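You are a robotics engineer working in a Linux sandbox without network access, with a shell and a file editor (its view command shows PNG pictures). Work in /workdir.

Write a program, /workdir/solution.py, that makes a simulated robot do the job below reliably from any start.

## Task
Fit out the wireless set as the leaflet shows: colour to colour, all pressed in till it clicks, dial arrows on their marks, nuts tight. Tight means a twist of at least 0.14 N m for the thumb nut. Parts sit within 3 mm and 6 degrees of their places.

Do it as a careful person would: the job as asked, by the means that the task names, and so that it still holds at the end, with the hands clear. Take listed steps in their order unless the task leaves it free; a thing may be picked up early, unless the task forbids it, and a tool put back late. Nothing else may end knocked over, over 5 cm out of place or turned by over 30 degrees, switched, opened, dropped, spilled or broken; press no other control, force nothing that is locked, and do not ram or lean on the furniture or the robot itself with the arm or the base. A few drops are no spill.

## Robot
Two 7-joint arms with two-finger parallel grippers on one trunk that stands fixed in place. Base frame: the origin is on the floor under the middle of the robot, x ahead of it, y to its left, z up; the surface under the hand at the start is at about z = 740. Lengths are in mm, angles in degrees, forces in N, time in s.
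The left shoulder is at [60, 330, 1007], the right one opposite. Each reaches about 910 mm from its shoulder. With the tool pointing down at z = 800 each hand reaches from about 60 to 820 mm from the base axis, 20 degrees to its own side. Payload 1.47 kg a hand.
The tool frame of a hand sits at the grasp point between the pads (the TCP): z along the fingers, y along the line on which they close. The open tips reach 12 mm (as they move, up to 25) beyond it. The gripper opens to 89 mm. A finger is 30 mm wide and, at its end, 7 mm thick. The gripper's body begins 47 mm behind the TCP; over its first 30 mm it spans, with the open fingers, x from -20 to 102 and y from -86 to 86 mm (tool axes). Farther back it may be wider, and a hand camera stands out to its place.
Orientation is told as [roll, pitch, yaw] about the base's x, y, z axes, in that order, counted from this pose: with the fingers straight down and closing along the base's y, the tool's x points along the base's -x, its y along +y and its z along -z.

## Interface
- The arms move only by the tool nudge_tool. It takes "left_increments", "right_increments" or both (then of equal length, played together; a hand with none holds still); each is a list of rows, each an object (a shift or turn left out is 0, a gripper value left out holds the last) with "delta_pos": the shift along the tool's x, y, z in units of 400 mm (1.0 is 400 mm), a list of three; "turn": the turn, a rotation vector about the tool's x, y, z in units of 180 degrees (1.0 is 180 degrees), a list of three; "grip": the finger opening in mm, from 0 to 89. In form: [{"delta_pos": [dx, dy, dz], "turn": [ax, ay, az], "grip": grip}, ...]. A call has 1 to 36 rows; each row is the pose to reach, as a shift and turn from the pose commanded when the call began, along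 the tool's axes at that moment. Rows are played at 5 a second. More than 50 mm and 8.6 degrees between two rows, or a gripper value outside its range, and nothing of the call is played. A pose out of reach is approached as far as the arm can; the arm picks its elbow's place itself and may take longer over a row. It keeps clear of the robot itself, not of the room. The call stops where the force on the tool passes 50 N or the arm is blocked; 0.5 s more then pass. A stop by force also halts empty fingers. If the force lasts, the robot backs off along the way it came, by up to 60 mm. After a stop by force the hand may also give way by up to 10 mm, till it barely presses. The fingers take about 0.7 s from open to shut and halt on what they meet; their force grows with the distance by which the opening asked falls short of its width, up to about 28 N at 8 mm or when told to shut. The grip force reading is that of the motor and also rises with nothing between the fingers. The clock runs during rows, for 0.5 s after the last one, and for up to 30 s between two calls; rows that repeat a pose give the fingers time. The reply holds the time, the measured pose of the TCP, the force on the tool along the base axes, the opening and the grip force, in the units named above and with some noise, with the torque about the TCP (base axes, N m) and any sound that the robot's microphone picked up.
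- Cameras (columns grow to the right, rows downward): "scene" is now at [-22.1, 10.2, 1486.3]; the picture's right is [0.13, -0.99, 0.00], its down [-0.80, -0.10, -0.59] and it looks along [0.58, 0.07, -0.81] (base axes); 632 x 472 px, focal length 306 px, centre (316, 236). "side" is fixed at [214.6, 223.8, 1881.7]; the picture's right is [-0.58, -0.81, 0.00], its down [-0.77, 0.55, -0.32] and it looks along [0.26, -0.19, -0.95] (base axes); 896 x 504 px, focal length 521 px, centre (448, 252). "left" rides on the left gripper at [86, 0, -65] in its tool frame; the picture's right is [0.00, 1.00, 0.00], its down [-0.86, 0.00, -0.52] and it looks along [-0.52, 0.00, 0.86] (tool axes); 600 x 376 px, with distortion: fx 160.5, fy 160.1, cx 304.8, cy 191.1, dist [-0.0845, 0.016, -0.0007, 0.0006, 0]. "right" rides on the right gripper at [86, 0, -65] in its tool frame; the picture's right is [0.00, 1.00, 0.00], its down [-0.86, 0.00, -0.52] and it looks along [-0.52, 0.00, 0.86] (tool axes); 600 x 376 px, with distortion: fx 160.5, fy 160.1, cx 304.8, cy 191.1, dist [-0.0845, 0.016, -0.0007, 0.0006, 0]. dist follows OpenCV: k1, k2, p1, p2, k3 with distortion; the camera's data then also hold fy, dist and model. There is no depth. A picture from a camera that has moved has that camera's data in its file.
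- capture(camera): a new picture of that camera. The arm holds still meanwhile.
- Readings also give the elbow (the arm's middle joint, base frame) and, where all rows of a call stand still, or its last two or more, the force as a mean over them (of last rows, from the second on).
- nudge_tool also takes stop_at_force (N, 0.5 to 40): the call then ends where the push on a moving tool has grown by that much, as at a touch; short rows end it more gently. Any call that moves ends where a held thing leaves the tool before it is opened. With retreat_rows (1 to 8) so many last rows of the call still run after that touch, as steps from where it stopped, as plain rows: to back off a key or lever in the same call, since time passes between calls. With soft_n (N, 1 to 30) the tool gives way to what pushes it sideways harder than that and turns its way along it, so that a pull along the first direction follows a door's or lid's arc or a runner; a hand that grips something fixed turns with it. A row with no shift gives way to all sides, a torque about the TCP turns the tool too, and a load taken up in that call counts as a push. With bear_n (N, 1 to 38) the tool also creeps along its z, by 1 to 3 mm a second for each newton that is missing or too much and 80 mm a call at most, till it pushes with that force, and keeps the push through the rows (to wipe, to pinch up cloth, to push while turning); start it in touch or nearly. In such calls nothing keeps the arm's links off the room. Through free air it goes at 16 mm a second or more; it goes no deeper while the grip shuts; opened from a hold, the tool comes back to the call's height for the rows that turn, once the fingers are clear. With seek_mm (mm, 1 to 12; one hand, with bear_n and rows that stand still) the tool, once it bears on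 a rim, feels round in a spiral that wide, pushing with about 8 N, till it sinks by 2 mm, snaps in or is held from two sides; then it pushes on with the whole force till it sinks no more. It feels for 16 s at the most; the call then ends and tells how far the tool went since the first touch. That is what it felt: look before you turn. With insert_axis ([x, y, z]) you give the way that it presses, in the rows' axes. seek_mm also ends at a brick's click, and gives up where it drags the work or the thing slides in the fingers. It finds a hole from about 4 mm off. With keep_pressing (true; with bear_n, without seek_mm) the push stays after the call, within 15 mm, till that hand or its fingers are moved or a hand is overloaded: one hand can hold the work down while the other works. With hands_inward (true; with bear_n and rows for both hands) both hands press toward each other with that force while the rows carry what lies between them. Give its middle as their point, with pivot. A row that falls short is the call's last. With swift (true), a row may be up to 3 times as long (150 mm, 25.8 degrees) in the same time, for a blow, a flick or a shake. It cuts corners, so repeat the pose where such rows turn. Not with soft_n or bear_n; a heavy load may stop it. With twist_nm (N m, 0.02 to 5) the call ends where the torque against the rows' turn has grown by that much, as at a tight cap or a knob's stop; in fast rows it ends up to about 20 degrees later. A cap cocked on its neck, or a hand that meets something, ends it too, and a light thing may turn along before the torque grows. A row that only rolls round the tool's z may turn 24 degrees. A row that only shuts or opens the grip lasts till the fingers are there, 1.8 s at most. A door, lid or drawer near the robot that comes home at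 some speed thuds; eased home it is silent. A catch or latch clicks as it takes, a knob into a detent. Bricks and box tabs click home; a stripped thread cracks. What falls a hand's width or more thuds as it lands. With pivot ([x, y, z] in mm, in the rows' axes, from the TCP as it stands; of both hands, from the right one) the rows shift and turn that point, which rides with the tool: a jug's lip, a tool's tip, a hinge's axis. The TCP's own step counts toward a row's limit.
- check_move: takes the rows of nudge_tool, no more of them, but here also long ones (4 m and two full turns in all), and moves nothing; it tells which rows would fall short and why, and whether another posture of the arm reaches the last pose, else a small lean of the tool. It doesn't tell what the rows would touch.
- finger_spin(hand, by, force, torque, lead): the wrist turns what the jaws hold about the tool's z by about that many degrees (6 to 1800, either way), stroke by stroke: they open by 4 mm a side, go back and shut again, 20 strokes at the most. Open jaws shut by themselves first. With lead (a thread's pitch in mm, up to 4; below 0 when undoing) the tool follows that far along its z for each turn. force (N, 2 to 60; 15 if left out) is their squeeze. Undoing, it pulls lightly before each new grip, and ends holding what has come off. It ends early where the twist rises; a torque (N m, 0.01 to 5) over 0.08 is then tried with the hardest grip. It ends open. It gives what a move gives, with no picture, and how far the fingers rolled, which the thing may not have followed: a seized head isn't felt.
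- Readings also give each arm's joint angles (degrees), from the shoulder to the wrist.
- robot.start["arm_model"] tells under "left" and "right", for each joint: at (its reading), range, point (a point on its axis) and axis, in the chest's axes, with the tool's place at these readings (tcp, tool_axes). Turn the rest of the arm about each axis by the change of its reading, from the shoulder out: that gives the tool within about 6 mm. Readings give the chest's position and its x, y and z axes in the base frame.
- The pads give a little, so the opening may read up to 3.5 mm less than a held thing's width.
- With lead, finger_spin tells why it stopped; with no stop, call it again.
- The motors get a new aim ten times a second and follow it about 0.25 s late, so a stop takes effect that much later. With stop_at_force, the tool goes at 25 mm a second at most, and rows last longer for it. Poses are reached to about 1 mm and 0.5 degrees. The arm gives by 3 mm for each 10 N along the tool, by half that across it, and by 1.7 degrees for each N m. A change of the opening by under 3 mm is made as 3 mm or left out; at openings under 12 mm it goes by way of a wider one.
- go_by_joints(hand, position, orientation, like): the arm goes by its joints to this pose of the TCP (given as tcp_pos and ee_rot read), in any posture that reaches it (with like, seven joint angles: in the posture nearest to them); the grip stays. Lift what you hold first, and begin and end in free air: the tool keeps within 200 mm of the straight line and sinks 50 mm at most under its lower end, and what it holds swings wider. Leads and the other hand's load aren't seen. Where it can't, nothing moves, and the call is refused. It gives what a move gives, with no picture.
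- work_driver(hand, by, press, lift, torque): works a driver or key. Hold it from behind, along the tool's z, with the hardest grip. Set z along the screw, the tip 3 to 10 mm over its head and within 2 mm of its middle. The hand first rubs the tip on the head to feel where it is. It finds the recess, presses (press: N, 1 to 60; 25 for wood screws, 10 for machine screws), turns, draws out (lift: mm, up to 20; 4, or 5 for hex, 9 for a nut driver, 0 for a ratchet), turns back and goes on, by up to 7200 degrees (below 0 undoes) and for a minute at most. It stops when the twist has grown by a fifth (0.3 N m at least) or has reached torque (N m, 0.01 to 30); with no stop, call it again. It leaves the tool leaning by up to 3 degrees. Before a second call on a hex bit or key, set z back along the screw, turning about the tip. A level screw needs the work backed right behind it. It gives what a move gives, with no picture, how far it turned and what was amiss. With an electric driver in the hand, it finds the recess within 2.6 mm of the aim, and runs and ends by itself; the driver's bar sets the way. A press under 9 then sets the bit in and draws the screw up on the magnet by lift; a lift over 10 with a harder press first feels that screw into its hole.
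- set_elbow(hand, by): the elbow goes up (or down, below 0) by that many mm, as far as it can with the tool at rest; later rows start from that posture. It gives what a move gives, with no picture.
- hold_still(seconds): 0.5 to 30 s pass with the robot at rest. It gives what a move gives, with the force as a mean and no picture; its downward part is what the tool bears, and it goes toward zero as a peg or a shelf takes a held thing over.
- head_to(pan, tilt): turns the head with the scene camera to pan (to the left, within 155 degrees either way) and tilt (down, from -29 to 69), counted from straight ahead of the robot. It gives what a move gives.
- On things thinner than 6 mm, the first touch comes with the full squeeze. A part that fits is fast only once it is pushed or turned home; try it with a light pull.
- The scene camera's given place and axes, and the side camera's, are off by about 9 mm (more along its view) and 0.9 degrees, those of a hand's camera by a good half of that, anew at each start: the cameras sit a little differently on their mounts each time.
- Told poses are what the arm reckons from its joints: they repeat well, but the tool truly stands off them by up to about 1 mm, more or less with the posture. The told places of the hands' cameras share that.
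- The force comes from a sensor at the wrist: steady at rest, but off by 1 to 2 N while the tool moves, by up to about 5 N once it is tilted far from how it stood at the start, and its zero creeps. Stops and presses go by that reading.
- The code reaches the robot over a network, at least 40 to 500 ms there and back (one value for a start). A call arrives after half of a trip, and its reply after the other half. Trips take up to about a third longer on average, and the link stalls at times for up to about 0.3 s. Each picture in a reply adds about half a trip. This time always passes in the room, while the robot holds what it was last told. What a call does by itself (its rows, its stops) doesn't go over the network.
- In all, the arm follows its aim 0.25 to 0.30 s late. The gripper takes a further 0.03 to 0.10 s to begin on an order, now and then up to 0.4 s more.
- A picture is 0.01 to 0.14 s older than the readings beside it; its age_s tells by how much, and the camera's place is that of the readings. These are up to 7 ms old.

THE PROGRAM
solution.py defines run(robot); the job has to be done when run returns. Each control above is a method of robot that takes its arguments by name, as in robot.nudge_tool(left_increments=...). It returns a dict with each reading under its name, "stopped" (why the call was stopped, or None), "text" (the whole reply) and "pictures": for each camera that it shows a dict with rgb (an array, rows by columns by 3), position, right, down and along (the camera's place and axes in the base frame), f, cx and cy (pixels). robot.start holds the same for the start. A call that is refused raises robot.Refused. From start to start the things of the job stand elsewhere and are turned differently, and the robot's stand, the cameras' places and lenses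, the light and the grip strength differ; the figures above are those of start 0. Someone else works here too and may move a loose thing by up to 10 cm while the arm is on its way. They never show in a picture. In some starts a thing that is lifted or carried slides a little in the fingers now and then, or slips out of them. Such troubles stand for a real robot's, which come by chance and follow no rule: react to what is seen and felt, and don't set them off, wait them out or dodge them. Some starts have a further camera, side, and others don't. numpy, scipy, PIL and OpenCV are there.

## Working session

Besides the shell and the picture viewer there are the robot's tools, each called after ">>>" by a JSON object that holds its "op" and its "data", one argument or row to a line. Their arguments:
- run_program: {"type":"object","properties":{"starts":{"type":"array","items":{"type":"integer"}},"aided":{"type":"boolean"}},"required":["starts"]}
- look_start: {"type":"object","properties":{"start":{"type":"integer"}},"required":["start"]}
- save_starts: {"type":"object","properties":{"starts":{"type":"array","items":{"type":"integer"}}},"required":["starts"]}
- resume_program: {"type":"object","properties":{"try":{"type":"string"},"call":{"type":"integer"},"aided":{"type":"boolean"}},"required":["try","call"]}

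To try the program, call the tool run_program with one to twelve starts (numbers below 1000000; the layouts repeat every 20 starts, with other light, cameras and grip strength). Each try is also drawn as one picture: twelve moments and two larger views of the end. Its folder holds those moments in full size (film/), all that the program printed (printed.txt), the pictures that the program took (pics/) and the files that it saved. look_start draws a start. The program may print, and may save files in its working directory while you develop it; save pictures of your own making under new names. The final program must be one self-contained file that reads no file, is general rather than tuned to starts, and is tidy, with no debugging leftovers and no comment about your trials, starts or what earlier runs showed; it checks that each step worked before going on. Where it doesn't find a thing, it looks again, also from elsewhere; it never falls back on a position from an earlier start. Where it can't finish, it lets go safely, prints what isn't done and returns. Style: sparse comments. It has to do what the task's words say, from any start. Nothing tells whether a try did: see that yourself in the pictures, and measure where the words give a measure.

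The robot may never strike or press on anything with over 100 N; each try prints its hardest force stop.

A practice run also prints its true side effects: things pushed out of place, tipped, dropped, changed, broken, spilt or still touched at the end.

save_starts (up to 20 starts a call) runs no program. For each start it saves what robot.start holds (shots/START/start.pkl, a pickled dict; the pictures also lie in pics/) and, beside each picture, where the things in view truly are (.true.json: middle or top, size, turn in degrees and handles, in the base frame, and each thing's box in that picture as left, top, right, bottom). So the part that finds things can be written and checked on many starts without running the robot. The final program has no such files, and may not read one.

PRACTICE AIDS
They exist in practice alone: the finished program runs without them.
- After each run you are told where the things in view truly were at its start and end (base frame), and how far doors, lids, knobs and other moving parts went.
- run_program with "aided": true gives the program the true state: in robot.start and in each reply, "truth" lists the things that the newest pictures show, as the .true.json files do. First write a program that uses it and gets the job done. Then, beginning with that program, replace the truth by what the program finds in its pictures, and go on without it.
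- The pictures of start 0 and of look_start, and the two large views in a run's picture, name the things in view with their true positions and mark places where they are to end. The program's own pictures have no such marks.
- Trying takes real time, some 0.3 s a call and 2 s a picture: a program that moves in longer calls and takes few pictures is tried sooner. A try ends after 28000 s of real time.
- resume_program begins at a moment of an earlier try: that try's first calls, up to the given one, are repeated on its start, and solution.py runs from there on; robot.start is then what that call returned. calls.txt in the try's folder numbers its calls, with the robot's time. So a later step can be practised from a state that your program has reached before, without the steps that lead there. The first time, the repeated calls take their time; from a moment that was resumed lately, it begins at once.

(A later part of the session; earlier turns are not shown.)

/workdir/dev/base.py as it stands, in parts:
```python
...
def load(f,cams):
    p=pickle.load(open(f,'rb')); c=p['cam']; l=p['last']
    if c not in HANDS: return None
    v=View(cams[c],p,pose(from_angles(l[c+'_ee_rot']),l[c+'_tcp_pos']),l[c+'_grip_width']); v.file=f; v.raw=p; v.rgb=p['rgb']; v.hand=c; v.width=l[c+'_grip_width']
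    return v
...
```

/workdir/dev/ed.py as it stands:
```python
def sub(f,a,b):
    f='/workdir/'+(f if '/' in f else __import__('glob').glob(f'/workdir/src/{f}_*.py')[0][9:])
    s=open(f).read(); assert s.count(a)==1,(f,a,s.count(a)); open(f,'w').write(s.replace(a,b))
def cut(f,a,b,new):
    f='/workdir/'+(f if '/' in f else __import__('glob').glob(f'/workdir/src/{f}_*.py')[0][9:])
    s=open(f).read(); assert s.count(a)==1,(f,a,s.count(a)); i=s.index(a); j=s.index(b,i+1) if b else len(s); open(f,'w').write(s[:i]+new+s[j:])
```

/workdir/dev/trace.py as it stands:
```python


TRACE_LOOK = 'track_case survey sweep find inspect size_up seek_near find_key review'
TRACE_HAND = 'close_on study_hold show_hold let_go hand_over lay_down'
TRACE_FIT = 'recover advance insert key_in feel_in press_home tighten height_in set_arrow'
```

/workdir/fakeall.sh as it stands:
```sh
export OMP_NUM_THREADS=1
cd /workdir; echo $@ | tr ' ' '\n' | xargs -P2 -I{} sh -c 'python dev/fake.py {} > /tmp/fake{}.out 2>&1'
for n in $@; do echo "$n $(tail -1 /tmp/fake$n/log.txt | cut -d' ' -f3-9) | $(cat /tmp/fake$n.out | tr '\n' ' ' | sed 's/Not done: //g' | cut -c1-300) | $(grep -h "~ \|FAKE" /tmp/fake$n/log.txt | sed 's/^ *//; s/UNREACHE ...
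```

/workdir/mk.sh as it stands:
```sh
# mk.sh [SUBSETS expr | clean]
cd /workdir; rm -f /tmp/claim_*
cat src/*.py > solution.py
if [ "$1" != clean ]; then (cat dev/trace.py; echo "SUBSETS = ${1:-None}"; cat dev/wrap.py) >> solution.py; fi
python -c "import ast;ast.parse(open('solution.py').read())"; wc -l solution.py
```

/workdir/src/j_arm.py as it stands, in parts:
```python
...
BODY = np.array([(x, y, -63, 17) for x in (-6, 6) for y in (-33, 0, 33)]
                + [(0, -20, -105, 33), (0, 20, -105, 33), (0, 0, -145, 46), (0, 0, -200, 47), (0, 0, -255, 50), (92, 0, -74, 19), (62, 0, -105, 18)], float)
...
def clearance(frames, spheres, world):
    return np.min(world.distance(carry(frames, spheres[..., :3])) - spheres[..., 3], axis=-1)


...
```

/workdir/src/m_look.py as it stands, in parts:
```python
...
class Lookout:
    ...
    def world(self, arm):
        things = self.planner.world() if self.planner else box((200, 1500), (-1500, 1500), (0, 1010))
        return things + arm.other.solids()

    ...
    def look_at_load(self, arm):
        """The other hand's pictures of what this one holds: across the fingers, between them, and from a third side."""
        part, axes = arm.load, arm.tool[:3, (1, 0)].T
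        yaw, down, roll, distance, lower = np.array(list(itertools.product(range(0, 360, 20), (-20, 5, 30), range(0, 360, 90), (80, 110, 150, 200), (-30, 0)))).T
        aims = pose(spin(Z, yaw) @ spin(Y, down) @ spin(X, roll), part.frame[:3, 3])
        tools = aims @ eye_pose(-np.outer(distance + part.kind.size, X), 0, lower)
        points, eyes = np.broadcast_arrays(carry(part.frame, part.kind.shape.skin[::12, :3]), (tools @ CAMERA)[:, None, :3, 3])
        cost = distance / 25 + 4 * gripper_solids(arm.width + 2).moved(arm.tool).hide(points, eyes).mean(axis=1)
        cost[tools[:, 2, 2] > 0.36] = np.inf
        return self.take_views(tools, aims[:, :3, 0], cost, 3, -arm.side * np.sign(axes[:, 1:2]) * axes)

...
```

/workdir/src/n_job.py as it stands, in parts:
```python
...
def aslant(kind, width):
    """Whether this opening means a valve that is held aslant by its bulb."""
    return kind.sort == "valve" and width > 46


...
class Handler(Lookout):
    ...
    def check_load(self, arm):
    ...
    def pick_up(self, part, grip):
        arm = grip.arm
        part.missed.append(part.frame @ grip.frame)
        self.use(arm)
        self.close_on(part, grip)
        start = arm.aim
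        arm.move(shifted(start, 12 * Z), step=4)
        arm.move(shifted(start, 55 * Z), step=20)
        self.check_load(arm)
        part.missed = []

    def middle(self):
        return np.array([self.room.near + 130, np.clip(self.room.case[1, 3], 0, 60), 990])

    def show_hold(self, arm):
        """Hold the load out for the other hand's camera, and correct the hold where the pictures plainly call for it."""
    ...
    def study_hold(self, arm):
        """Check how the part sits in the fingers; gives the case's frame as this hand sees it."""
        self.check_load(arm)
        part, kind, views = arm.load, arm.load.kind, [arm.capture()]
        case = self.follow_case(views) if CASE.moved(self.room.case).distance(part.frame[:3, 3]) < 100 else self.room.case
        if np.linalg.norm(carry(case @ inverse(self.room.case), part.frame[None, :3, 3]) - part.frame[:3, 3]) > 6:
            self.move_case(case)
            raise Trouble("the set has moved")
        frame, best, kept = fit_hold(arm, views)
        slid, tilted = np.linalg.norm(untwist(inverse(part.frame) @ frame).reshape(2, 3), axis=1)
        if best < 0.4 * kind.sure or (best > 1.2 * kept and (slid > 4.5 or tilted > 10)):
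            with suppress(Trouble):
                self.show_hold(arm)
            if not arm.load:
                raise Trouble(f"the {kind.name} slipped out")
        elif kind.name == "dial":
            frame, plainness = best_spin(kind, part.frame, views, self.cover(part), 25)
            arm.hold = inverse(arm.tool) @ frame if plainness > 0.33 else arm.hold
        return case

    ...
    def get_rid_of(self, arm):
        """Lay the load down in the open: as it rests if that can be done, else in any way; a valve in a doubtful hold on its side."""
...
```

```bash
cd /workdir && ls runs | tail -70 | tr '\n' ' '; echo; ls runs/024_start1174 | head; sed -n 1,5p runs/024_start1174/log.txt | cut -c1-200; grep -n "close_on" -A14 runs/024_start1174/log.txt | cut -c1-200 | head -70; df -h /workdir | tail -1
```

```text
015_start612 015_start613 015_start615 015_start616 015_start618 016_start700 016_start702 016_start703 016_start706 016_start707 016_start709 016_start710 016_start711 016_start712 016_start714 016_start717 016_start719 017_start702 018_start801 018_start803 018_start804 018_start805 018_start807 018_start808 018_start812 018_start813 018_start814 018_start815 018_start817 018_start819 019_start904 020_start923 020_start924 020_start925 020_start937 021_start1000 021_start1002 021_start1004 021_start1005 021_start1006 021_start1009 021_start1010 021_start1011 021_start1014 021_start1016 021_start1017 021_start1018 022_start1006 022_start1010 023_start1100 023_start1101 023_start1103 023_start1106 023_start1107 023_start1108 023_start1110 023_start1112 023_start1113 023_start1114 023_start1115 023_start1119 024_start1114 024_start1130 024_start1134 024_start1135 024_start1150 024_start1154 024_start1174 024_start1194 025_start1130 
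calls.txt
events.pkl
film
film.png
log.txt
pics
printed.txt
solution.py
BEGIN 6 08:44:59 /workdir/runs/024_start1174
> survey
 #1 go_by l t=2 [ 400.3  399.3 1094.5] [ 0.  0. -0.] F [0.  0.  0.3] g 88.7    1s
 #3 go_by r t=4 [ 399.7 -260.3 1094.8] [0. 0. 0.] F [ 0.   0.2 -0.2] g 88.7    1s
 #5 go_by l t=8 [ 502.1  410.3 1069.2] [  0.  20. 180.] F [0.  0.2 0.5] g 88.7    3s
85: > close_on <blue valve [453.2 342.7 759.1] z[-68 -72  13] x-147 s=0.56 > grip left w44 [-8.2 -0.3 24.8] z[ 87   3 -50] x2
86-  #104 go_by l t=168 [424.8 313.5 922.2] [  0. -22.  47.] F [0.8 0.2 0.2] g 88.7    3s
87-  #105 go_by l t=169 [424.5 313.6 812.2] [  0. -22.  46.] F [0.7 0.2 0.6] g 88.7    1s
88-  #107 nudge l t=171 [431.2 319.8 791.2] [  0. -22.  47.] F [ 0.5 -0.1  0.5] g 62.9    1s
89-  #108 nudge l t=172 [436.9 326.  770.7] [  0. -22.  47.] F [0.5 0.  0.8] g 62.9 {'stop_at_force': 7}   1s
90-  #109 nudge l t=174 [437.  325.9 770.9] [  0. -22.  47.] F [0.8 0.2 0.6] g 42.8    2s
91: < close_on  cpu 0.2
92- #110 nudge l t=176 [436.6 325.4 782.2] [  0. -22.  47.] F [ 0.7  0.3 -0.2] g 42.8    2s
93- #111 nudge l t=177 [436.7 326.3 825.3] [  0. -22.  46.] F [ 0.6  0.5 -0.1] g 42.8    2s
94- > lay_down left <blue valve [452.8 343.3 813.8] z[-68 -72  13] x-148 s=0.56 > arr(24, 4, 4)
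95-  #112 go_by l t=179 [436.2 326.1 876.4] [  0. -22.  46.] F [ 0.8 -0.2  0. ] g 42.8    2s
96-  #113 go_by l t=182 [ 602.4  243.8 1204. ] [ -0.  60. 165.] F [ 0.5 -0.4  0.3] g 42.8    3s
97-  REFUSED go_by_joints it found no way there; nothing moved [-10.  13.  13. 148. -13. -41.   1.] from [ -4. -20.  13. 127.  34.  14. -33.]
98-  #115 go_by l t=183 [ 642.9  289.3 1055.1] [-12.  58. 162.] F [ 0.8 -0.3  0.1] g 42.8    2s
99-  #116 go_by l t=185 [602.9 244.2 923.6] [ -0.  60. 164.] F [ 0.5 -0.4  0.5] g 42.8    2s
100-  #117 nudge l t=186 [603.  244.1 908.9] [ -0.  60. 165.] F [ 0.7 -0.3 -0.5] g 42.8    1s
101-  > study_hold left <blue valve [610.9 242.  884.1] z[  0   0 100] x-17 s=0.56 >
102-   > fit_hold left <blue valve [610.9 242.  884.1] z[  0   0 100] x-17 s=0.56 > [v118]
103-   < fit_hold [[612.  240.2 887.7] z[  1   7 100] x-24 0.56 0.33] cpu 0.1
104-  < study_hold [651.4 173.    0. ] z[  0   0 100] x-90 cpu 0.2
105-  #119 nudge l t=187 [603.1 243.9 909.1] [ -0.  60. 165.] F [ 0.7 -0.1 -0.5] g 42.8    1s
--
147: > close_on <blue valve [612.  240.8 866. ] z[  0   0 100] x69 s=0.55 > grip left w44 [ 2.9 -0.5 31. ] z[-25   5 -97] x170
148-  #144 go_by l t=229 [ 640.8  288.9 1007.2] [   0.   -9. -120.] F [ 0.1 -0.2  0.3] g 88.7    2s
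149-  #145 go_by l t=234 [619.5 252.8 940.6] [-0. 15. 59.] F [0.4 0.  0.1] g 88.7    3s
150-  #147 nudge l t=235 [615.9 247.6 919.3] [ 0. 15. 59.] F [ 0.2 -0.1  0.6] g 63.5    1s
151-  #148 nudge l t=238 [613.1 243.1 897.2] [-0. 15. 59.] F [0.4 0.3 0.2] g 63.5 {'stop_at_force': 7}   2s
152-  #149 nudge l t=240 [613.3 243.2 897.4] [ 0. 15. 59.] F [ 0.7 -0.1  0.3] g 43.1    2s
153: < close_on  cpu 0.3
154- #150 nudge l t=241 [614.2 243.1 909.6] [ 0. 15. 59.] F [ 0.3  0.  -0.3] g 43.1    2s
155- #151 nudge l t=243 [612.8 242.9 952.2] [ 0. 15. 59.] F [ 0.1 -0.2 -0.3] g 43.1    1s
156- > insert left <blue valve [611.2 240.3 921.2] z[  0   0 100] x69 s=0.55 > seat blue valve arr(1, 4, 4)
157-  #152 go_by l t=244 [ 429.6  180.2 1079.6] [-0. -0. 90.] F [ 0.5  0.  -0.1] g 43.1    2s
158-  #153 go_by l t=247 [726.7 218.8 942.4] [ -0.  15. 170.] F [ 0.3 -0.2  0. ] g 43.1    2s
159-  #154 nudge l t=248 [726.4 218.8 927.5] [ -0.  15. 170.] F [0.5 0.2 0. ] g 43.1    1s
160-  > study_hold left <blue valve [729.3 218.3 896.5] z[  0   0 100] x-180 s=0.55 >
161-   > fit_hold left <blue valve [729.3 218.3 896.5] z[  0   0 100] x-180 s=0.55 > [v155]
162-   < fit_hold [[730.9 218.1 899.6] z[  5  -1 100] x-180 0.59 0.35] cpu 0.1
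163-  < study_hold [651.4 173.2   0. ] z[  0   0 100] x-90 cpu 0.2
164-  #156 nudge l t=249 [726.3 218.8 927.5] [ -0.  15. 170.] F [ 0.5  0.  -0.1] g 43.1    1s
165-  > key_in left <blue valve [729.2 218.3 896.5] z[  0   0 100] x-180 s=0.55 > seat blue valve [729.1 218.8 867. ] z[  0   0 100] x-180
166-   #157 nudge l t=250 [726.  219.  920.8] [ -0.  15. 170.] F [ 0.4 -0.1  0.1] g 43.1    2s
167-   #158 nudge l t=254 [726.8 219.8 909.1] [ -0.  15. 170.] F [0.4 0.  1.7] g 43.1 {'stop_at_force': 5} row 14 (left): the force on the tool changed by as much as was asked;   4s
--
208: > close_on <orange valve [696.4 392.7 759. ] z[-99   6  13] x15 s=0.43 > grip left w59 [16.  10.4 37.1] z[-91  -6 -41] x-74
209-  #178 go_by l t=286 [646.3 418.2 819.8] [-12.  13. 114.] F [ 0.  -0.2  0.2] g 88.7    3s
210-  #180 nudge l t=289 [654.3 411.9 799.1] [-12.  13. 114.] F [-0.1  0.  -0.1] g 67.9    2s
211-  #181 nudge l t=290 [663.  406.2 779.7] [-12.  13. 114.] F [-0.3  0.1  0.4] g 67.9 {'stop_at_force': 7}   1s
212-  #182 nudge l t=292 [663.5 407.1 781.8] [-13.  13. 114.] F [-0.2  1.1  3.4] g 56.1    2s
213: < close_on  cpu 0.1
214- #183 nudge l t=294 [662.7 405.8 791.5] [-12.  13. 114.] F [-0.3  0.6 -0.3] g 53.9    2s
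215- #184 nudge l t=295 [662.5 406.8 834.1] [-12.  13. 114.] F [-0.2  0.2 -0.4] g 53.9    2s
216- > recover seat orange valve
217-  #185 nudge l t=297 [662.8 406.4 859.6] [-12.  13. 114.] F [0.2 0.2 0.1] g 53.9    2s
218-  > show_hold left <orange valve [696.8 393.3 839.3] z[-99   6  13] x14 s=0.43 >
219-   #186 go_by l t=298 [ 662.6  406.  1049.4] [-12.  13. 114.] F [-0.2  0.1 -0.3] g 53.6    2s
220-   STRAYED [  11.    9.   14.  105.   17.   62. -122.] [   4.   10.    9.  100.   15.   61. -106.]
221-   #187 go_by l t=300 [ 601.9  162.2 1010.7] [-11.  12.  67.] F [-0.8 -6.6 -0.2] g 0.0  stopped (left): the held thing left the tool ['heard: thud'] 2s
222-   ~ the left arm was stopped: stopped (left hand): the held thing left the tool; the commanded pose is n
223-  ! show_hold TROUBLE the left arm was stopped: stopped (left hand): the held thing left the tool; the commanded pose is now the measured one
224-  > lay_down left <orange valve [614.8 128.5 989.8] z[-62  77  15] x-35 s=0.43 > arr(96, 4, 4)
225-   ~ the orange valve slipped out
226-  ! lay_down TROUBLE the orange valve slipped out
227-  > seek_near <orange valve None s=0.43 > [614.8 128.5 989.8]
--
338: > close_on <orange valve [481.6  20.2 763.3] z[-89  46   3] x152 s=0.34 > grip right w44 [-13.8  -3.7  39.3] z[ 84  22 -50] x15
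339-  #276 go_by r t=442 [434.4  61.2 865.7] [-17. -27. -19.] F [ 0.   0.1 -0.3] g 88.7    3s
340-  #277 go_by r t=443 [434.7  61.  816.3] [-17. -27. -19.] F [ 0.4 -0.1 -0.2] g 88.7    1s
341-  #279 nudge r t=444 [441.6  51.2 797.3] [-17. -27. -19.] F [0.  0.2 0. ] g 62.9    1s
342-  #280 nudge r t=446 [448.8  42.  777.5] [-17. -27. -19.] F [-0.1  0.2 -0.2] g 62.9 {'stop_at_force': 7}   1s
/dev/vda        252G  4.1G   78G   5% /
```

```bash
cd /workdir && cat > /tmp/w.py <<'E'
import glob,re
for f in sorted(glob.glob('runs/0[12]*/log.txt')):
    if f.split('/')[1][:3]<'014': continue
    held=None;ws=[];tags=[]
    for l in open(f):
        if '> close_on' in l:
            if held and ws and max(ws)>45: print(f.split('/')[1],held,ws[:30],tags)
            held=re.search(r'<(\w+ valve)',l); held=held and held.group(1)+' '+re.search(r' w\d+',l).group(0); ws=[];tags=[];on=False
        elif '< close_on' in l: on=True
        elif '> let_go' in l: on=False
        elif held and on:
            m=re.search(r'#\d+ \w+ (\w) .* g ([\d.]+)',l)
            if m and float(m.group(2))<80 and (not ws or ws[-1]!=float(m.group(2))): ws.append(float(m.group(2)))
            m=re.search(r'> (insert|lay_down|recover|hand_over|key_in)',l)
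            if m: tags.append(m.group(1))
            if 'snap' in l or 'click' in l: tags.append('CLICK')
    if held and ws and max(ws)>45: print(f.split('/')[1],held,ws[:30],tags)
E
python /tmp/w.py
```

```text
014_start500 blue valve  w44 [43.2, 42.8, 48.0, 44.4] ['insert', 'key_in', 'key_in']
014_start503 silver valve  w44 [43.2, 46.7, 46.4] ['insert', 'key_in']
014_start504 silver valve  w44 [42.8, 45.9, 45.1] ['insert', 'key_in']
014_start509 silver valve  w44 [43.5, 43.2, 47.3, 44.7] ['insert', 'key_in']
014_start510 blue valve  w52 [50.7, 50.4] ['recover', 'lay_down']
014_start510 silver valve  w45 [46.8, 46.5] ['recover', 'lay_down']
014_start511 silver valve  w44 [43.2, 46.8, 45.3] ['insert', 'key_in']
014_start514 orange valve  w59 [54.9, 54.3] ['recover', 'lay_down']
014_start515 orange valve  w62 [54.0, 53.7, 53.2, 52.1, 51.6] ['recover', 'lay_down']
015_start606 blue valve  w44 [43.2, 42.8, 47.2, 44.0] ['insert', 'key_in']
016_start710 blue valve  w52 [48.0, 47.6, 46.1] ['recover', 'lay_down']
016_start712 silver valve  w44 [43.3, 42.9, 42.6, 42.9, 42.6, 46.7, 44.5, 43.7] ['insert', 'key_in', 'key_in', 'key_in']
016_start714 silver valve  w44 [43.5, 43.2, 42.8, 42.5, 42.8, 45.2, 44.5] ['insert', 'key_in']
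016_start714 orange valve  w59 [54.7, 54.4] ['recover', 'lay_down']
018_start814 orange valve  w59 [54.2, 53.9, 53.5] ['recover', 'lay_down']
021_start1010 blue valve  w51 [50.4, 50.0, 49.6] ['recover', 'lay_down', 'lay_down', 'lay_down']
021_start1014 orange valve  w63 [50.4, 0.0] ['recover']
021_start1014 orange valve  w63 [48.3, 0.0] ['recover']
021_start1014 orange valve  w62 [50.0, 0.0] ['recover']
021_start1014 orange valve  w59 [54.0, 53.5] ['recover', 'lay_down']
024_start1114 orange valve  w59 [54.4, 54.1] ['recover', 'lay_down']
024_start1130 blue valve  w52 [50.4, 50.1, 48.0] ['recover', 'lay_down']
024_start1134 orange valve  w59 [54.8, 54.4] ['recover', 'lay_down']
024_start1150 blue valve  w50 [50.4] ['recover', 'lay_down']
024_start1154 orange valve  w55 [54.1, 52.5] ['recover', 'lay_down']
024_start1174 orange valve  w59 [53.9, 53.6, 0.0] ['recover', 'lay_down', 'recover', 'recover']
024_start1174 orange valve  w44 [47.1, 46.8] ['lay_down']
024_start1194 orange valve  w59 [54.3, 54.0, 53.7] ['recover', 'lay_down']
```

```bash
cd /workdir && python - <<'E'
exec(open('/workdir/dev/ed.py').read())
sub('n','''                    self.check_load(arm)
                    self.show_hold(arm)
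            with suppress(Trouble):
                if arm.load:
                    self.get_rid_of(arm)''','''                    self.check_load(arm)
                if arm.load and not aslant(arm.load.kind, arm.width):
                    self.show_hold(arm)
            with suppress(Trouble):
                if arm.load:
                    self.get_rid_of(arm)''')
sub('n','''(best > 1.2 * kept and (slid > 4.5 or tilted > 10)):''','''(best > 1.2 * kept and (slid > 4.5 or tilted > 10) and not aslant(kind, arm.width)):''')
sub('m','''        cost[tools[:, 2, 2] > 0.36] = np.inf
''','''        cost[(tools[:, 2, 2] > 0.36) | (clearance(tools, BODY, self.planner.world()) < 45)] = np.inf
''')
E
bash mk.sh "[[15,17]]" && bash fakeall.sh 2 9; grep -n "close_on <orange" -A48 runs/024_start1114/log.txt | cut -c1-190 | head -64
```

```text
2763 solution.py
2 cpu 63 rss 195 t 1530.311857904037 |  |  1 no clear way;
9 cpu 78 rss 202 t 1659.6233965270321 |  |  3 FAKE ; 1 no clear way; 1 the left arm did not get there; 3 the way is too winding;
246: > close_on <orange valve [696.4 392.1 759.1] z[-99   6  13] x178 s=0.43 > grip left w59 [-14.4 -10.8  37.4] z[ 86  14 -49] x112
247-  #215 go_by l t=351 [642.7 419.  927.1] [-16.  18. 112.] F [0.6 0.7 0.3] g 88.7    5s
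248-  #216 go_by l t=352 [643.2 419.4 816.7] [-16.  18. 112.] F [0.3 1.  0. ] g 88.7    1s
249-  #218 nudge l t=354 [653.4 412.1 797.5] [-16.  18. 112.] F [0.7 0.5 0.1] g 66.6    1s
250-  #219 nudge l t=355 [663.  405.3 778.4] [-16.  18. 112.] F [0.7 0.7 0.3] g 66.6 {'stop_at_force': 7}   1s
251-  #220 nudge l t=357 [663.2 405.8 780.6] [-17.  18. 112.] F [0.1 1.7 3. ] g 56.4    2s
252- < close_on  cpu 0.3
253- #221 nudge l t=359 [662.6 405.  790.3] [-16.  18. 112.] F [ 0.8  0.7 -0.2] g 54.4    2s
254- #222 nudge l t=360 [662.6 405.1 833.3] [-16.  18. 112.] F [ 0.7  0.8 -0.6] g 54.4    1s
255- > recover seat orange valve
256-  #223 nudge l t=362 [662.4 405.7 858.8] [-16.  18. 112.] F [ 0.9  0.6 -0.1] g 54.4    2s
257-  > show_hold left <orange valve [696.9 392.8 839.7] z[-99   6  13] x179 s=0.43 >
258-   #224 go_by l t=364 [ 662.1  405.5 1049.2] [-16.  18. 112.] F [ 0.5  0.6 -0.4] g 54.4    2s
259-   #225 go_by l t=366 [531.4  60.4 990. ] [-16.  18.  37.] F [ 0.6  0.3 -0.1] g 54.4    3s
260-   #226 go_by r t=369 [ 484.8  -70.  1005.5] [ -60.    0. -151.] F [ 0.8  0.6 -0.7] g 88.7    3s
261-   #228 go_by r t=370 [ 463.5 -208.8 1005.3] [ -60.    0. -151.] F [0.6 0.6 0. ] g 88.7    2s
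262-   #229 go_by r t=374 [528.4 -85.1 976.8] [ 85.   0. -49.] F [-0.1 -0.4  0.3] g 88.7    4s
263-   #231 go_by r t=377 [ 511.5  -69.  1026.3] [-180.  -71. -100.] F [ 0.7  0.7 -0.9] g 88.7    3s
264-   #233 go_by r t=380 [ 330.  -439.6 1130.4] [  0.   0. 150.] F [-0.3  0.   0.2] g 88.7    3s
265-   > fit_hold left <orange valve [527.8  23.7 971. ] z[-20  97  13] x106 s=0.43 > [v227 v230 v232 v234]
266-   < fit_hold [[525.5  21.7 966. ] z[-10  97  23] x102 0.34 0.15] cpu 2.0
267-  < show_hold  left <orange valve [525.5  21.7 966. ] z[-10  97  23] x102 s=0.43 > cpu 2.9
268-  > lay_down left <orange valve [525.5  21.7 966. ] z[-10  97  23] x102 s=0.43 > arr(96, 4, 4)
269-   #235 go_by l t=385 [ 646.3  687.3 1020.5] [-13.  32. 125.] F [0.9 0.8 0.1] g 54.4    5s
270-   #236 go_by l t=388 [645.4 688.6 831. ] [-13.  32. 125.] F [ 1.2  0.5 -0.1] g 54.4    2s
271-   #237 nudge l t=388 [645.6 688.7 816. ] [-13.  32. 125.] F [ 0.8  0.7 -0.2] g 54.4    1s
272-   > study_hold left <orange valve [686.4 675.7 798.7] z[-99   0  13] x-116 s=0.43 >
273-    > fit_hold left <orange valve [686.4 675.7 798.7] z[-99   0  13] x-116 s=0.43 > [v238]
274-    < fit_hold [[688.9 673.9 796. ] z[-99   0  13] x-115 0.52 0.39] cpu 0.3
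275-   < study_hold [650.7 172.1   0. ] z[  0   0 100] x-90 cpu 0.3
276-   #239 nudge l t=390 [645.6 688.8 816.2] [-13.  32. 125.] F [ 1.   0.5 -0.1] g 54.4    1s
277-   #240 nudge l t=392 [645.6 688.8 782.6] [-13.  32. 125.] F [1.1 0.5 0.2] g 54.4 {'stop_at_force': 4}   2s
278-   #241 nudge l t=394 [645.8 689.1 777.1] [-13.  32. 125.] F [1.  0.7 0.9] g 54.1 {'stop_at_force': 3} row 8 (left): the force on the tool changed by as much as was asked; t  2s
279-   > let_go left <orange valve [686.7 676.1 760. ] z[-99   0  13] x-115 s=0.43 >
280-    #242 nudge l t=396 [644.8 688.8 777. ] [-13.  32. 125.] F [1.  0.4 0.3] g 72.8    1s
281-    #243 nudge l t=397 [641.  690.3 786. ] [-13.  32. 125.] F [0.8 0.4 0.4] g 72.8    1s
282-    #244 nudge l t=398 [624.7 697.6 821.3] [-13.  32. 125.] F [0.9 0.4 0.4] g 72.8    1s
283-   < let_go  left cpu 0.0
284-  < lay_down  left cpu 0.6
285-  > seek_near <orange valve None s=0.43 > [686.3 675.7 759.1]
286-   #245 nudge l t=399 [624.8 697.5 821.3] [-13.  32. 125.] F [0.8 0.3 0.3] g 88.7    1s
287-   #246 go_by l t=401 [ 645.8  686.6 1019.7] [-13.  32. 125.] F [0.9 0.1 0.6] g 88.7    1s
288-   #247 go_by l t=404 [698.2 675.8 849.2] [  0.  31. 180.] F [0.6 0.5 0.6] g 88.7    2s
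289-   #249 go_by l t=406 [ 661.4  405.6 1050. ] [-16.  18. 112.] F [0.7 0.7 0.4] g 88.7    1s
290-   #250 go_by l t=407 [619.9 667.1 859.2] [ 0. -4. 95.] F [-0.2  0.6  0.3] g 88.7    1s
291-   #252 go_by l t=411 [ 430.4  360.4 1080.3] [  0.   0. 180.] F [0.2 0.6 0.5] g 88.7    3s
292-   #253 go_by l t=413 [623.2 704.5 838.3] [ -0.  11. -95.] F [0.3 1.3 0.2] g 88.7    2s
293-   #255 go_by l t=415 [744.2 709.9 822.5] [  -0.   26. -150.] F [0.5 0.6 0. ] g 88.7    1s
294-   > find [<orange valve None s=0.43 >] [v248 v251 v254 v256] [686.3 675.7 755. ]
--
315: > close_on <orange valve [689.3 679.8 759. ] z[-99   1  13] x159 s=0.57 > grip left w44 [-8.2 -0.4 35.8] z[ 87   4 -50] x3
316-  #265 go_by l t=432 [669.6 671.5 927.4] [   0.   11. -150.] F [0.4 0.8 0.4] g 88.7    3s
317-  #266 go_by l t=436 [638.  680.2 813.9] [  0. -22.  -1.] F [0.4 0.1 0.4] g 88.7    2s
318-  #268 nudge l t=437 [646.6 680.1 793.4] [  0. -22.  -1.] F [0.5 0.7 0.3] g 62.9    1s
319-  #269 nudge l t=439 [655.3 680.3 772.5] [  0. -22.  -1.] F [0.3 0.5 0.3] g 62.9 {'stop_at_force': 7}   1s
320-  #270 nudge l t=441 [655.3 680.3 772.7] [  0. -22.  -1.] F [0.3 0.7 0.3] g 43.2    2s
321- < close_on  cpu 0.2
322- #271 nudge l t=442 [655.  679.8 784.3] [  0. -22.  -1.] F [ 0.3  0.6 -0.7] g 43.2    1s
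323- #272 nudge l t=443 [655.  680.1 826.6] [  0. -22.  -1.] F [ 0.2  0.7 -0.5] g 43.2    2s
324- > lay_down left <orange valve [689.3 679.6 813.7] z[-99   2  13] x159 s=0.57 > arr(24, 4, 4)
325-  #273 go_by l t=445 [ 614.4  545.2 1107.2] [  0. -22.  -1.] F [0.  1.1 0.2] g 43.2    2s
326-  #274 go_by l t=447 [583.4 458.2 872.8] [ -0.  60. -75.] F [-0.4  0.3 -0.5] g 43.2    3s
327-  #275 nudge l t=448 [583.6 458.1 857.9] [ -0.  60. -75.] F [-0.3  0.3 -0.5] g 43.2    1s
328-  > study_hold left <orange valve [581.4 465.9 822.1] z[  0   0 100] x102 s=0.57 >
```

>>> {"op": "run_program", "data": {
  "starts": [1314,1334,1354,1310,1330,1315],
  "aided": true
}}

```text
start 1314: the program ran to its end; ended at 620 s after 331 calls; force stops 0; side effects: none; picture: runs/026_start1314/film.png
truly, at the start (base frame, mm): wireless case middle [651.0, 172.0, 792.0], turned -90.0 degrees; copper link middle [500.0, -135.0, 766.0], turned -90.0 degrees; thumb nut middle [445.0, 584.0, 750.0], turned -146.0 degrees; thumb nut middle [518.0, 652.0, 747.0], turned -82.0 degrees; resistor cartridge middle [563.0, -190.0, 766.0], turned -90.0 degrees; small knob middle [616.0, -195.0, 767.0], turned 146.0 degrees; small knob middle [489.0, -289.0, 751.0], turned 149.0 degrees; tuning dial middle [451.0, -1.0, 751.0], turned 45.0 degrees; tuning dial middle [633.0, -86.0, 767.0], turned 144.0 degrees; red plug middle [594.0, 648.0, 747.0], turned -32.0 degrees; yellow plug middle [430.0, 511.0, 747.0], turned 153.0 degrees; blue plug middle [412.0, 600.0, 747.0], turned 91.0 degrees; green coil middle [740.0, -136.0, 792.0], turned -90.0 degrees; red coil middle [740.0, -198.0, 788.0], turned -90.0 degrees; cream coil middle [657.0, -306.0, 749.0], turned -117.0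 degrees; silver valve middle [496.0, 508.0, 775.0], turned 31.0 degrees
truly, at the end (base frame, mm): wireless case middle [651.0, 172.0, 792.0], turned -90.0 degrees; copper link middle [500.0, -135.0, 766.0], turned -90.0 degrees; thumb nut middle [445.0, 584.0, 750.0], turned -146.0 degrees; thumb nut middle [518.0, 652.0, 747.0], turned -82.0 degrees; resistor cartridge middle [563.0, -190.0, 766.0], turned -90.0 degrees; small knob middle [616.0, -195.0, 767.0], turned 146.0 degrees; small knob middle [489.0, -289.0, 751.0], turned 149.0 degrees; tuning dial middle [451.0, -1.0, 751.0], turned 45.0 degrees; tuning dial middle [633.0, -86.0, 767.0], turned 144.0 degrees; red plug middle [594.0, 648.0, 747.0], turned -32.0 degrees; yellow plug middle [430.0, 511.0, 747.0], turned 153.0 degrees; blue plug middle [412.0, 600.0, 747.0], turned 91.0 degrees; green coil middle [740.0, -136.0, 792.0], turned -90.0 degrees; red coil middle [740.0, -198.0, 788.0], turned -90.0 degrees; cream coil middle [657.0, -306.0, 749.0], turned -117.0 degrees; silver valve middle [496.0, 508.0, 775.0], turned 31.0 degrees
[('blue valve', True), ('orange valve', True)]

start 1334: the program ran to its end; ended at 623 s after 341 calls; force stops 0; side effects: none; picture: runs/026_start1334/film.png
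truly, at the start (base frame, mm): wireless case middle [651.0, 173.0, 792.0], turned -90.0 degrees; copper link middle [500.0, -135.0, 766.0], turned -90.0 degrees; thumb nut middle [444.0, 584.0, 750.0], turned -146.0 degrees; thumb nut middle [518.0, 652.0, 747.0], turned -82.0 degrees; resistor cartridge middle [563.0, -190.0, 766.0], turned -90.0 degrees; small knob middle [616.0, -195.0, 767.0], turned 146.0 degrees; small knob middle [489.0, -289.0, 751.0], turned 149.0 degrees; tuning dial middle [451.0, 0.0, 751.0], turned 45.0 degrees; tuning dial middle [633.0, -86.0, 767.0], turned 144.0 degrees; red plug middle [594.0, 648.0, 747.0], turned -32.0 degrees; yellow plug middle [430.0, 511.0, 747.0], turned 153.0 degrees; blue plug middle [411.0, 600.0, 747.0], turned 91.0 degrees; green coil middle [740.0, -135.0, 792.0], turned -90.0 degrees; red coil middle [740.0, -197.0, 788.0], turned -90.0 degrees; cream coil middle [657.0, -305.0, 749.0], turned -117.0 degrees; silver valve middle [496.0, 508.0, 775.0], turned 31.0 degrees
truly, at the end (base frame, mm): wireless case middle [651.0, 173.0, 792.0], turned -90.0 degrees; copper link middle [500.0, -135.0, 766.0], turned -90.0 degrees; thumb nut middle [444.0, 584.0, 750.0], turned -146.0 degrees; thumb nut middle [518.0, 652.0, 747.0], turned -82.0 degrees; resistor cartridge middle [563.0, -190.0, 766.0], turned -90.0 degrees; small knob middle [616.0, -195.0, 767.0], turned 146.0 degrees; small knob middle [489.0, -289.0, 751.0], turned 149.0 degrees; tuning dial middle [451.0, 0.0, 751.0], turned 45.0 degrees; tuning dial middle [633.0, -86.0, 767.0], turned 144.0 degrees; red plug middle [594.0, 648.0, 747.0], turned -32.0 degrees; yellow plug middle [430.0, 511.0, 747.0], turned 153.0 degrees;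 blue plug middle [411.0, 600.0, 747.0], turned 91.0 degrees; green coil middle [740.0, -135.0, 792.0], turned -90.0 degrees; red coil middle [740.0, -197.0, 788.0], turned -90.0 degrees; cream coil middle [657.0, -305.0, 749.0], turned -117.0 degrees; silver valve middle [496.0, 508.0, 775.0], turned 31.0 degrees
[('blue valve', True), ('orange valve', True)]

start 1354: the program ran to its end; ended at 426 s after 281 calls; force stops 0; side effects: none; picture: runs/026_start1354/film.png
truly, at the start (base frame, mm): wireless case middle [651.0, 173.0, 792.0], turned -90.0 degrees; copper link middle [500.0, -135.0, 766.0], turned -90.0 degrees; thumb nut middle [444.0, 584.0, 750.0], turned -146.0 degrees; thumb nut middle [518.0, 652.0, 747.0], turned -82.0 degrees; resistor cartridge middle [563.0, -190.0, 766.0], turned -90.0 degrees; small knob middle [616.0, -195.0, 767.0], turned 146.0 degrees; small knob middle [489.0, -289.0, 751.0], turned 149.0 degrees; tuning dial middle [451.0, 0.0, 751.0], turned 45.0 degrees; tuning dial middle [633.0, -86.0, 767.0], turned 144.0 degrees; red plug middle [594.0, 648.0, 747.0], turned -32.0 degrees; yellow plug middle [430.0, 511.0, 747.0], turned 153.0 degrees; blue plug middle [411.0, 600.0, 747.0], turned 91.0 degrees; green coil middle [740.0, -135.0, 792.0], turned -90.0 degrees; red coil middle [740.0, -197.0, 788.0], turned -90.0 degrees; cream coil middle [657.0, -305.0, 749.0], turned -117.0 degrees; silver valve middle [496.0, 508.0, 775.0], turned 31.0 degrees
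truly, at the end (base frame, mm): wireless case middle [651.0, 173.0, 792.0], turned -90.0 degrees; copper link middle [500.0, -135.0, 766.0], turned -90.0 degrees; thumb nut middle [444.0, 584.0, 750.0], turned -146.0 degrees; thumb nut middle [518.0, 652.0, 747.0], turned -82.0 degrees; resistor cartridge middle [563.0, -190.0, 766.0], turned -90.0 degrees; small knob middle [616.0, -195.0, 767.0], turned 146.0 degrees; small knob middle [489.0, -289.0, 751.0], turned 149.0 degrees; tuning dial middle [451.0, 0.0, 751.0], turned 45.0 degrees; tuning dial middle [633.0, -86.0, 767.0], turned 144.0 degrees; red plug middle [594.0, 648.0, 747.0], turned -32.0 degrees; yellow plug middle [430.0, 511.0, 747.0], turned 153.0 degrees; blue plug middle [411.0, 600.0, 747.0], turned 91.0 degrees; green coil middle [740.0, -135.0, 792.0], turned -90.0 degrees; red coil middle [740.0, -197.0, 788.0], turned -90.0 degrees; cream coil middle [657.0, -305.0, 749.0], turned -117.0 degrees; silver valve middle [496.0, 508.0, 775.0], turned 32.0 degrees
[('blue valve', True), ('orange valve', True)]

start 1310: the program ran to its end; ended at 632 s after 403 calls; force stops 0; side effects: none; picture: runs/026_start1310/film.png
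truly, at the start (base frame, mm): wireless case middle [595.0, 30.0, 792.0], turned -90.0 degrees; copper link middle [439.0, -283.0, 766.0], turned -99.0 degrees; thumb nut middle [412.0, 449.0, 763.0], turned -143.0 degrees; thumb nut middle [567.0, 446.0, 763.0], turned -56.0 degrees; resistor cartridge middle [492.0, -348.0, 766.0], turned -99.0 degrees; small knob middle [430.0, -110.0, 751.0], turned 47.0 degrees; small knob middle [429.0, -12.0, 751.0], turned -106.0 degrees; tuning dial middle [415.0, -389.0, 763.0], turned -116.0 degrees; tuning dial middle [599.0, -291.0, 767.0], turned 171.0 degrees; red plug middle [592.0, 243.0, 747.0], turned -24.0 degrees; yellow plug middle [407.0, 141.0, 747.0], turned -160.0 degrees; blue plug middle [379.0, 443.0, 747.0], turned 163.0 degrees; green coil middle [676.0, -323.0, 792.0], turned -99.0 degrees; red coil middle [666.0, -384.0, 788.0], turned -99.0 degrees; cream coil middle [647.0, -194.0, 772.0], turned -107.0 degrees; silver valve middle [628.0, 475.0, 766.0], turned 123.0 degrees
truly, at the end (base frame, mm): wireless case middle [595.0, 30.0, 792.0], turned -90.0 degrees; copper link middle [439.0, -283.0, 766.0], turned -99.0 degrees; thumb nut middle [412.0, 449.0, 763.0], turned -143.0 degrees; thumb nut middle [567.0, 446.0, 763.0], turned -56.0 degrees; resistor cartridge middle [493.0, -348.0, 766.0], turned -99.0 degrees; small knob middle [430.0, -110.0, 751.0], turned 47.0 degrees; small knob middle [429.0, -12.0, 751.0], turned -106.0 degrees; tuning dial middle [415.0, -390.0, 762.0], turned -116.0 degrees; tuning dial middle [599.0, -291.0, 767.0], turned 171.0 degrees; red plug middle [592.0, 243.0, 747.0], turned -24.0 degrees; yellow plug middle [407.0, 141.0, 747.0], turned -160.0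 degrees; blue plug middle [379.0, 443.0, 747.0], turned 163.0 degrees; green coil middle [676.0, -323.0, 792.0], turned -99.0 degrees; red coil middle [666.0, -384.0, 788.0], turned -99.0 degrees; cream coil middle [647.0, -194.0, 772.0], turned -107.0 degrees; silver valve middle [628.0, 475.0, 766.0], turned 122.0 degrees
[('blue valve', True), ('orange valve', True)]

start 1330: the program ran to its end; ended at 500 s after 294 calls; force stops 0; side effects: none; picture: runs/026_start1330/film.png
truly, at the start (base frame, mm): wireless case middle [595.0, 30.0, 792.0], turned -90.0 degrees; copper link middle [439.0, -283.0, 766.0], turned -99.0 degrees; thumb nut middle [412.0, 449.0, 763.0], turned -143.0 degrees; thumb nut middle [567.0, 446.0, 763.0], turned -56.0 degrees; resistor cartridge middle [493.0, -348.0, 766.0], turned -99.0 degrees; small knob middle [430.0, -110.0, 751.0], turned 47.0 degrees; small knob middle [429.0, -12.0, 751.0], turned -106.0 degrees; tuning dial middle [415.0, -389.0, 763.0], turned -116.0 degrees; tuning dial middle [599.0, -290.0, 767.0], turned 171.0 degrees; red plug middle [592.0, 243.0, 747.0], turned -24.0 degrees; yellow plug middle [407.0, 141.0, 747.0], turned -160.0 degrees; blue plug middle [378.0, 443.0, 747.0], turned 163.0 degrees; green coil middle [676.0, -322.0, 792.0], turned -99.0 degrees; red coil middle [666.0, -384.0, 788.0], turned -99.0 degrees; cream coil middle [647.0, -194.0, 772.0], turned -107.0 degrees; silver valve middle [628.0, 475.0, 766.0], turned 123.0 degrees
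truly, at the end (base frame, mm): wireless case middle [595.0, 30.0, 792.0], turned -90.0 degrees; copper link middle [439.0, -283.0, 766.0], turned -99.0 degrees; thumb nut middle [412.0, 449.0, 763.0], turned -143.0 degrees; thumb nut middle [567.0, 446.0, 763.0], turned -56.0 degrees; resistor cartridge middle [493.0, -348.0, 766.0], turned -99.0 degrees; small knob middle [430.0, -110.0, 751.0], turned 47.0 degrees; small knob middle [429.0, -12.0, 751.0], turned -106.0 degrees; tuning dial middle [415.0, -389.0, 762.0], turned -116.0 degrees; tuning dial middle [599.0, -290.0, 767.0], turned 171.0 degrees; red plug middle [592.0, 243.0, 747.0], turned -24.0 degrees; yellow plug middle [407.0, 141.0, 747.0], turned -160.0 degrees; blue plug middle [378.0, 443.0, 747.0], turned 163.0 degrees; green coil middle [676.0, -322.0, 792.0], turned -99.0 degrees; red coil middle [666.0, -384.0, 788.0], turned -99.0 degrees; cream coil middle [647.0, -194.0, 772.0], turned -107.0 degrees; silver valve middle [628.0, 475.0, 766.0], turned 122.0 degrees
[('blue valve', True), ('orange valve', True)]

start 1315: the program ran to its end; ended at 478 s after 281 calls; force stops 0; side effects: none; picture: runs/026_start1315/film.png
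truly, at the start (base frame, mm): wireless case middle [595.0, 180.0, 792.0], turned -90.0 degrees; copper link middle [445.0, -135.0, 766.0], turned -92.0 degrees; thumb nut middle [543.0, 636.0, 747.0], turned 98.0 degrees; thumb nut middle [504.0, 586.0, 763.0], turned 43.0 degrees; resistor cartridge middle [507.0, -193.0, 766.0], turned -92.0 degrees; small knob middle [691.0, -75.0, 767.0], turned 44.0 degrees; small knob middle [546.0, -272.0, 751.0], turned 78.0 degrees; tuning dial middle [404.0, 76.0, 751.0], turned 173.0 degrees; tuning dial middle [664.0, -296.0, 751.0], turned 63.0 degrees; red plug middle [433.0, 189.0, 747.0], turned -55.0 degrees; yellow plug middle [372.0, 524.0, 747.0], turned -139.0 degrees; blue plug middle [581.0, 643.0, 747.0], turned -102.0 degrees; green coil middle [685.0, -144.0, 792.0], turned -92.0 degrees; red coil middle [683.0, -206.0, 788.0], turned -92.0 degrees; cream coil middle [533.0, -304.0, 749.0], turned 102.0 degrees; silver valve middle [713.0, 658.0, 759.0], turned 27.0 degrees
truly, at the end (base frame, mm): wireless case middle [595.0, 180.0, 792.0], turned -90.0 degrees; copper link middle [445.0, -135.0, 766.0], turned -92.0 degrees; thumb nut middle [543.0, 636.0, 747.0], turned 98.0 degrees; thumb nut middle [504.0, 586.0, 763.0], turned 43.0 degrees; resistor cartridge middle [507.0, -193.0, 766.0], turned -92.0 degrees; small knob middle [691.0, -75.0, 767.0], turned 44.0 degrees; small knob middle [546.0, -272.0, 751.0], turned 78.0 degrees; tuning dial middle [404.0, 76.0, 751.0], turned 173.0 degrees; tuning dial middle [664.0, -296.0, 751.0], turned 63.0 degrees; red plug middle [433.0, 189.0, 747.0], turned -55.0 degrees; yellow plug middle [372.0, 524.0, 747.0], turned -139.0 degrees; blue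 plug middle [581.0, 643.0, 747.0], turned -102.0 degrees; green coil middle [685.0, -144.0, 792.0], turned -92.0 degrees; red coil middle [683.0, -206.0, 788.0], turned -92.0 degrees; cream coil middle [533.0, -304.0, 749.0], turned 102.0 degrees; silver valve middle [713.0, 658.0, 759.0], turned 27.0 degrees
[('blue valve', True), ('orange valve', True)]
```

```bash
cd /workdir && for d in runs/026_*; do echo "== $d"; grep -n "~ \|thud\|show_hold \|< fit_hold" $d/log.txt | cut -c1-170 | grep -v "no clear way\|too winding" | head -24; done; python /tmp/w.py | tail -8
```

```text
== runs/026_start1310
90:  ~ the cream coil was not where it had been seen
216:    < fit_hold [[527.6 541.4 800.4] z[-30 -90 -32] x146 0.67 0.56] cpu 0.2
268:   < fit_hold [[498.5 418.4 819.9] z[  1  -4 100] x-90 0.67 0.63] cpu 0.2
318:   < fit_hold [[671.9  74.4 895.8] z[19  7 98] x180 0.51 0.47] cpu 0.2
404:   < fit_hold [[497.6 426.  818.3] z[  5 -18  98] x105 0.52 0.25] cpu 0.1
405:   > show_hold left <orange valve [499.  420.8 821.6] z[  0   0 100] x105 s=0.56 >
417:    < fit_hold [[485.8  36.6 953.3] z[  1   0 100] x45 0.40 0.33] cpu 1.3
418:   < show_hold  left <orange valve [486.9  37.3 952.5] z[  0   0 100] x45 s=0.56 > cpu 6.4
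494:   < fit_hold [[ 674.8 -103.2  896.1] z[ -7 -10  99] x-176 0.37 0.28] cpu 0.2
== runs/026_start1314
16: ~ out of reach
19: ~ out of reach
116:   < fit_hold [[612.5 239.4 887.2] z[  0   7 100] x-22 0.58 0.29] cpu 0.1
175:   < fit_hold [[731.1 220.2 897.3] z[ -2   0 100] x-179 0.53 0.45] cpu 0.2
253:    < fit_hold [[683.6 689.  786. ] z[-93  11  36] x-63 0.37 0.27] cpu 0.2
304:   < fit_hold [[555.3 461.8 824. ] z[35 10 93] x15 0.45 0.36] cpu 0.1
305:   > show_hold left <orange valve [566.6 464.8 822.9] z[  0   0 100] x15 s=0.55 >
319:    < fit_hold [[538.2  54.1 952.3] z[ -1   2 100] x-44 0.36 0.30] cpu 2.0
320:   < show_hold  left <orange valve [537.   53.8 951. ] z[  1   1 100] x-44 s=0.55 > cpu 4.6
379:   < fit_hold [[746.8  38.  900.5] z[-43   4  90] x-179 0.36 0.24] cpu 0.2
380:   > show_hold left <orange valve [730.8  39.4 895.8] z[  0   0 100] x-179 s=0.57 >
392:    < fit_hold [[535.7  63.8 949.2] z[  0   0 100] x-134 0.42 0.34] cpu 1.9
393:   < show_hold  left <orange valve [533.2  61.8 948.9] z[  1   0 100] x-134 s=0.57 > cpu 2.9
== runs/026_start1315
112:   < fit_hold [[441.4 527.2 822. ] z[  0   0 100] x133 0.79 0.79] cpu 0.2
166:   < fit_hold [[673.8 224.6 892. ] z[  0   0 100] x180 0.55 0.50] cpu 0.2
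229:   < fit_hold [[437.3 106.1 961. ] z[ 21 -68  70] x-118 0.63 0.57] cpu 0.2
250:   < fit_hold [[539.4 -82.9 846.5] z[ 67 -67  30] x-139 0.33 0.26] cpu 0.2
251:   > show_hold right <orange valve [ 560.  -103.5  821.5] z[  0   0 100] x-147 s=0.45 >
271:    < fit_hold [[476.3  63.9 945.1] z[  1  -1 100] x-147 0.47 0.42] cpu 2.0
272:   < show_hold  right <orange valve [475.7  64.8 943.7] z[  0   0 100] x-147 s=0.45 > cpu 4.8
325:   < fit_hold [[676.1  45.9 896.4] z[  2   1 100] x180 0.48 0.38] cpu 0.2
== runs/026_start1330
119:    < fit_hold [[527.4 543.5 801. ] z[-19 -92 -35] x142 0.71 0.40] cpu 0.2
171:   < fit_hold [[498.2 418.1 819.7] z[  0  -2 100] x-106 0.62 0.54] cpu 0.2
221:   < fit_hold [[674.8  73.3 895.2] z[  4  -2 100] x180 0.54 0.35] cpu 0.2
282:   < fit_hold [[499.6 419.9 823. ] z[  0  -2 100] x-75 0.57 0.49] cpu 0.2
335:   < fit_hold [[ 672.5 -110.6  898.5] z[ 7 10 99] x176 0.35 0.22] cpu 0.2
336:   > show_hold left <orange valve [ 671.8 -105.5  896.2] z[  0   0 100] x180 s=0.53 >
352:    < fit_hold [[486.2  25.2 950.4] z[  4  -3 100] x180 0.44 0.36] cpu 1.8
353:   < show_hold  left <orange valve [483.5  27.  950.3] z[  0   0 100] x180 s=0.53 > cpu 4.5
== runs/026_start1334
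18: ~ out of reach
21: ~ out of reach
107: ~ the left hand was stopped: stopped in row 3 (left hand): the held thing left the tool; the commanded
110: ~ the blue valve slipped out
159:   < fit_hold [[609.5 241.  886. ] z[17  9 98] x28 0.56 0.42] cpu 0.2
160:   > show_hold left <blue valve [610.3 241.5 884.4] z[  0   0 100] x28 s=0.52 >
172:    < fit_hold [[532.3  61.7 957.5] z[  1  -1 100] x43 0.59 0.57] cpu 2.0
173:   < show_hold  left <blue valve [532.6  61.8 958.8] z[  1   0 100] x43 s=0.52 > cpu 3.2
225:   < fit_hold [[723.9 218.2 896.2] z[21 -1 98] x-179 0.49 0.44] cpu 0.2
288:    < fit_hold [[703.9 674.1 794.1] z[-100    9    3] x105 0.50 0.35] cpu 0.2
343:   < fit_hold [[568.  464.2 819.4] z[-6  8 99] x8 0.42 0.34] cpu 0.1
396:   < fit_hold [[746.1  34.4 900.1] z[-44  10  89] x-178 0.32 0.18] cpu 0.2
397:   > show_hold left <orange valve [729.4  38.  895.8] z[  0   0 100] x-179 s=0.47 >
408:    < fit_hold [[534.3  64.  947.8] z[  0  -1 100] x-119 0.37 0.31] cpu 1.8
409:   < show_hold  left <orange valve [532.2  62.6 948.3] z[  0   0 100] x-119 s=0.47 > cpu 2.7
== runs/026_start1354
16: ~ out of reach
19: ~ out of reach
124:   < fit_hold [[614.7 242.1 881.8] z[ -3  -7 100] x-8 0.52 0.37] cpu 0.2
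171:   < fit_hold [[724.8 217.8 899.1] z[24  4 97] x-180 0.52 0.44] cpu 0.2
233:    < fit_hold [[688.5 688.7 795.4] z[-100    8    5] x115 0.33 0.27] cpu 0.3
288:   < fit_hold [[565.9 466.2 821.6] z[  0  -1 100] x91 0.57 0.49] cpu 0.2
345:   < fit_hold [[731.1  37.  895.2] z[-14   5  99] x-179 0.32 0.23] cpu 0.2
024_start1174 orange valve  w59 [53.9, 53.6, 0.0] ['recover', 'lay_down', 'recover', 'recover']
024_start1174 orange valve  w44 [47.1, 46.8] ['lay_down']
024_start1194 orange valve  w59 [54.3, 54.0, 53.7] ['recover', 'lay_down']
026_start1310 blue valve  w52 [50.0, 49.5] ['recover', 'lay_down']
026_start1314 orange valve  w63 [54.4, 54.1] ['recover', 'lay_down']
026_start1330 blue valve  w54 [49.9] ['recover', 'lay_down']
026_start1334 orange valve  w59 [54.3] ['recover', 'lay_down']
026_start1354 orange valve  w67 [54.9, 53.9] ['recover', 'lay_down']
```

```bash
cd /workdir && bash mk.sh clean && cp solution.py dev/solution_027.py && cp -r src dev/src_bak13 && head -30 solution.py && grep -n "#" solution.py | grep -v "^[0-9]*:# -----" ; grep -n "print(\|open(\|pickle\|truth" solution.py; python -m pyflakes solution.py 2>&1 | head
```

```text
2638 solution.py
"""Fit out the wireless set: link, nuts, cartridge, knobs, dials, plugs, coils, valves."""
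import itertools
from contextlib import suppress
from copy import copy
from dataclasses import dataclass, field
from functools import cached_property

import cv2
import numpy as np
from scipy import ndimage
from scipy.optimize import least_squares
from scipy.sparse.csgraph import dijkstra
from scipy.spatial.transform import Rotation

X, Y, Z = np.eye(3)
HANDS = ("left", "right")
TOOL_DOWN = np.diag([-1.0, 1.0, -1.0])


class Trouble(Exception):
    """A step did not work out."""


# ---------------------------------------------------------------- geometry

def unit(v):
    v = np.asarray(v, float)
    return v / np.maximum(np.linalg.norm(v, axis=-1, keepdims=True), 1e-12)


262:# hue and its leeway (degrees), least and most saturation, least and most lightness; all against plain steel
349:        tint = 0.22 * np.clip(-light, 0, 0.7) * ramp(0.012 - 0.8 * a - 0.6 * b, 0.03)  # wood colours cream in the shade
371:# paint, x, y, radius and level of the disc on the panel, radius and top of the post on it
621:    top, collar = (-18.2, "none") if paint == "mirror" else (-20.6, paint)  # a mirror makes the base look longer
2635:        print("Gave up:", trouble)
2638:            print("Not done:", seat.kind.name)
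python3.13: No module named pyflakes
```

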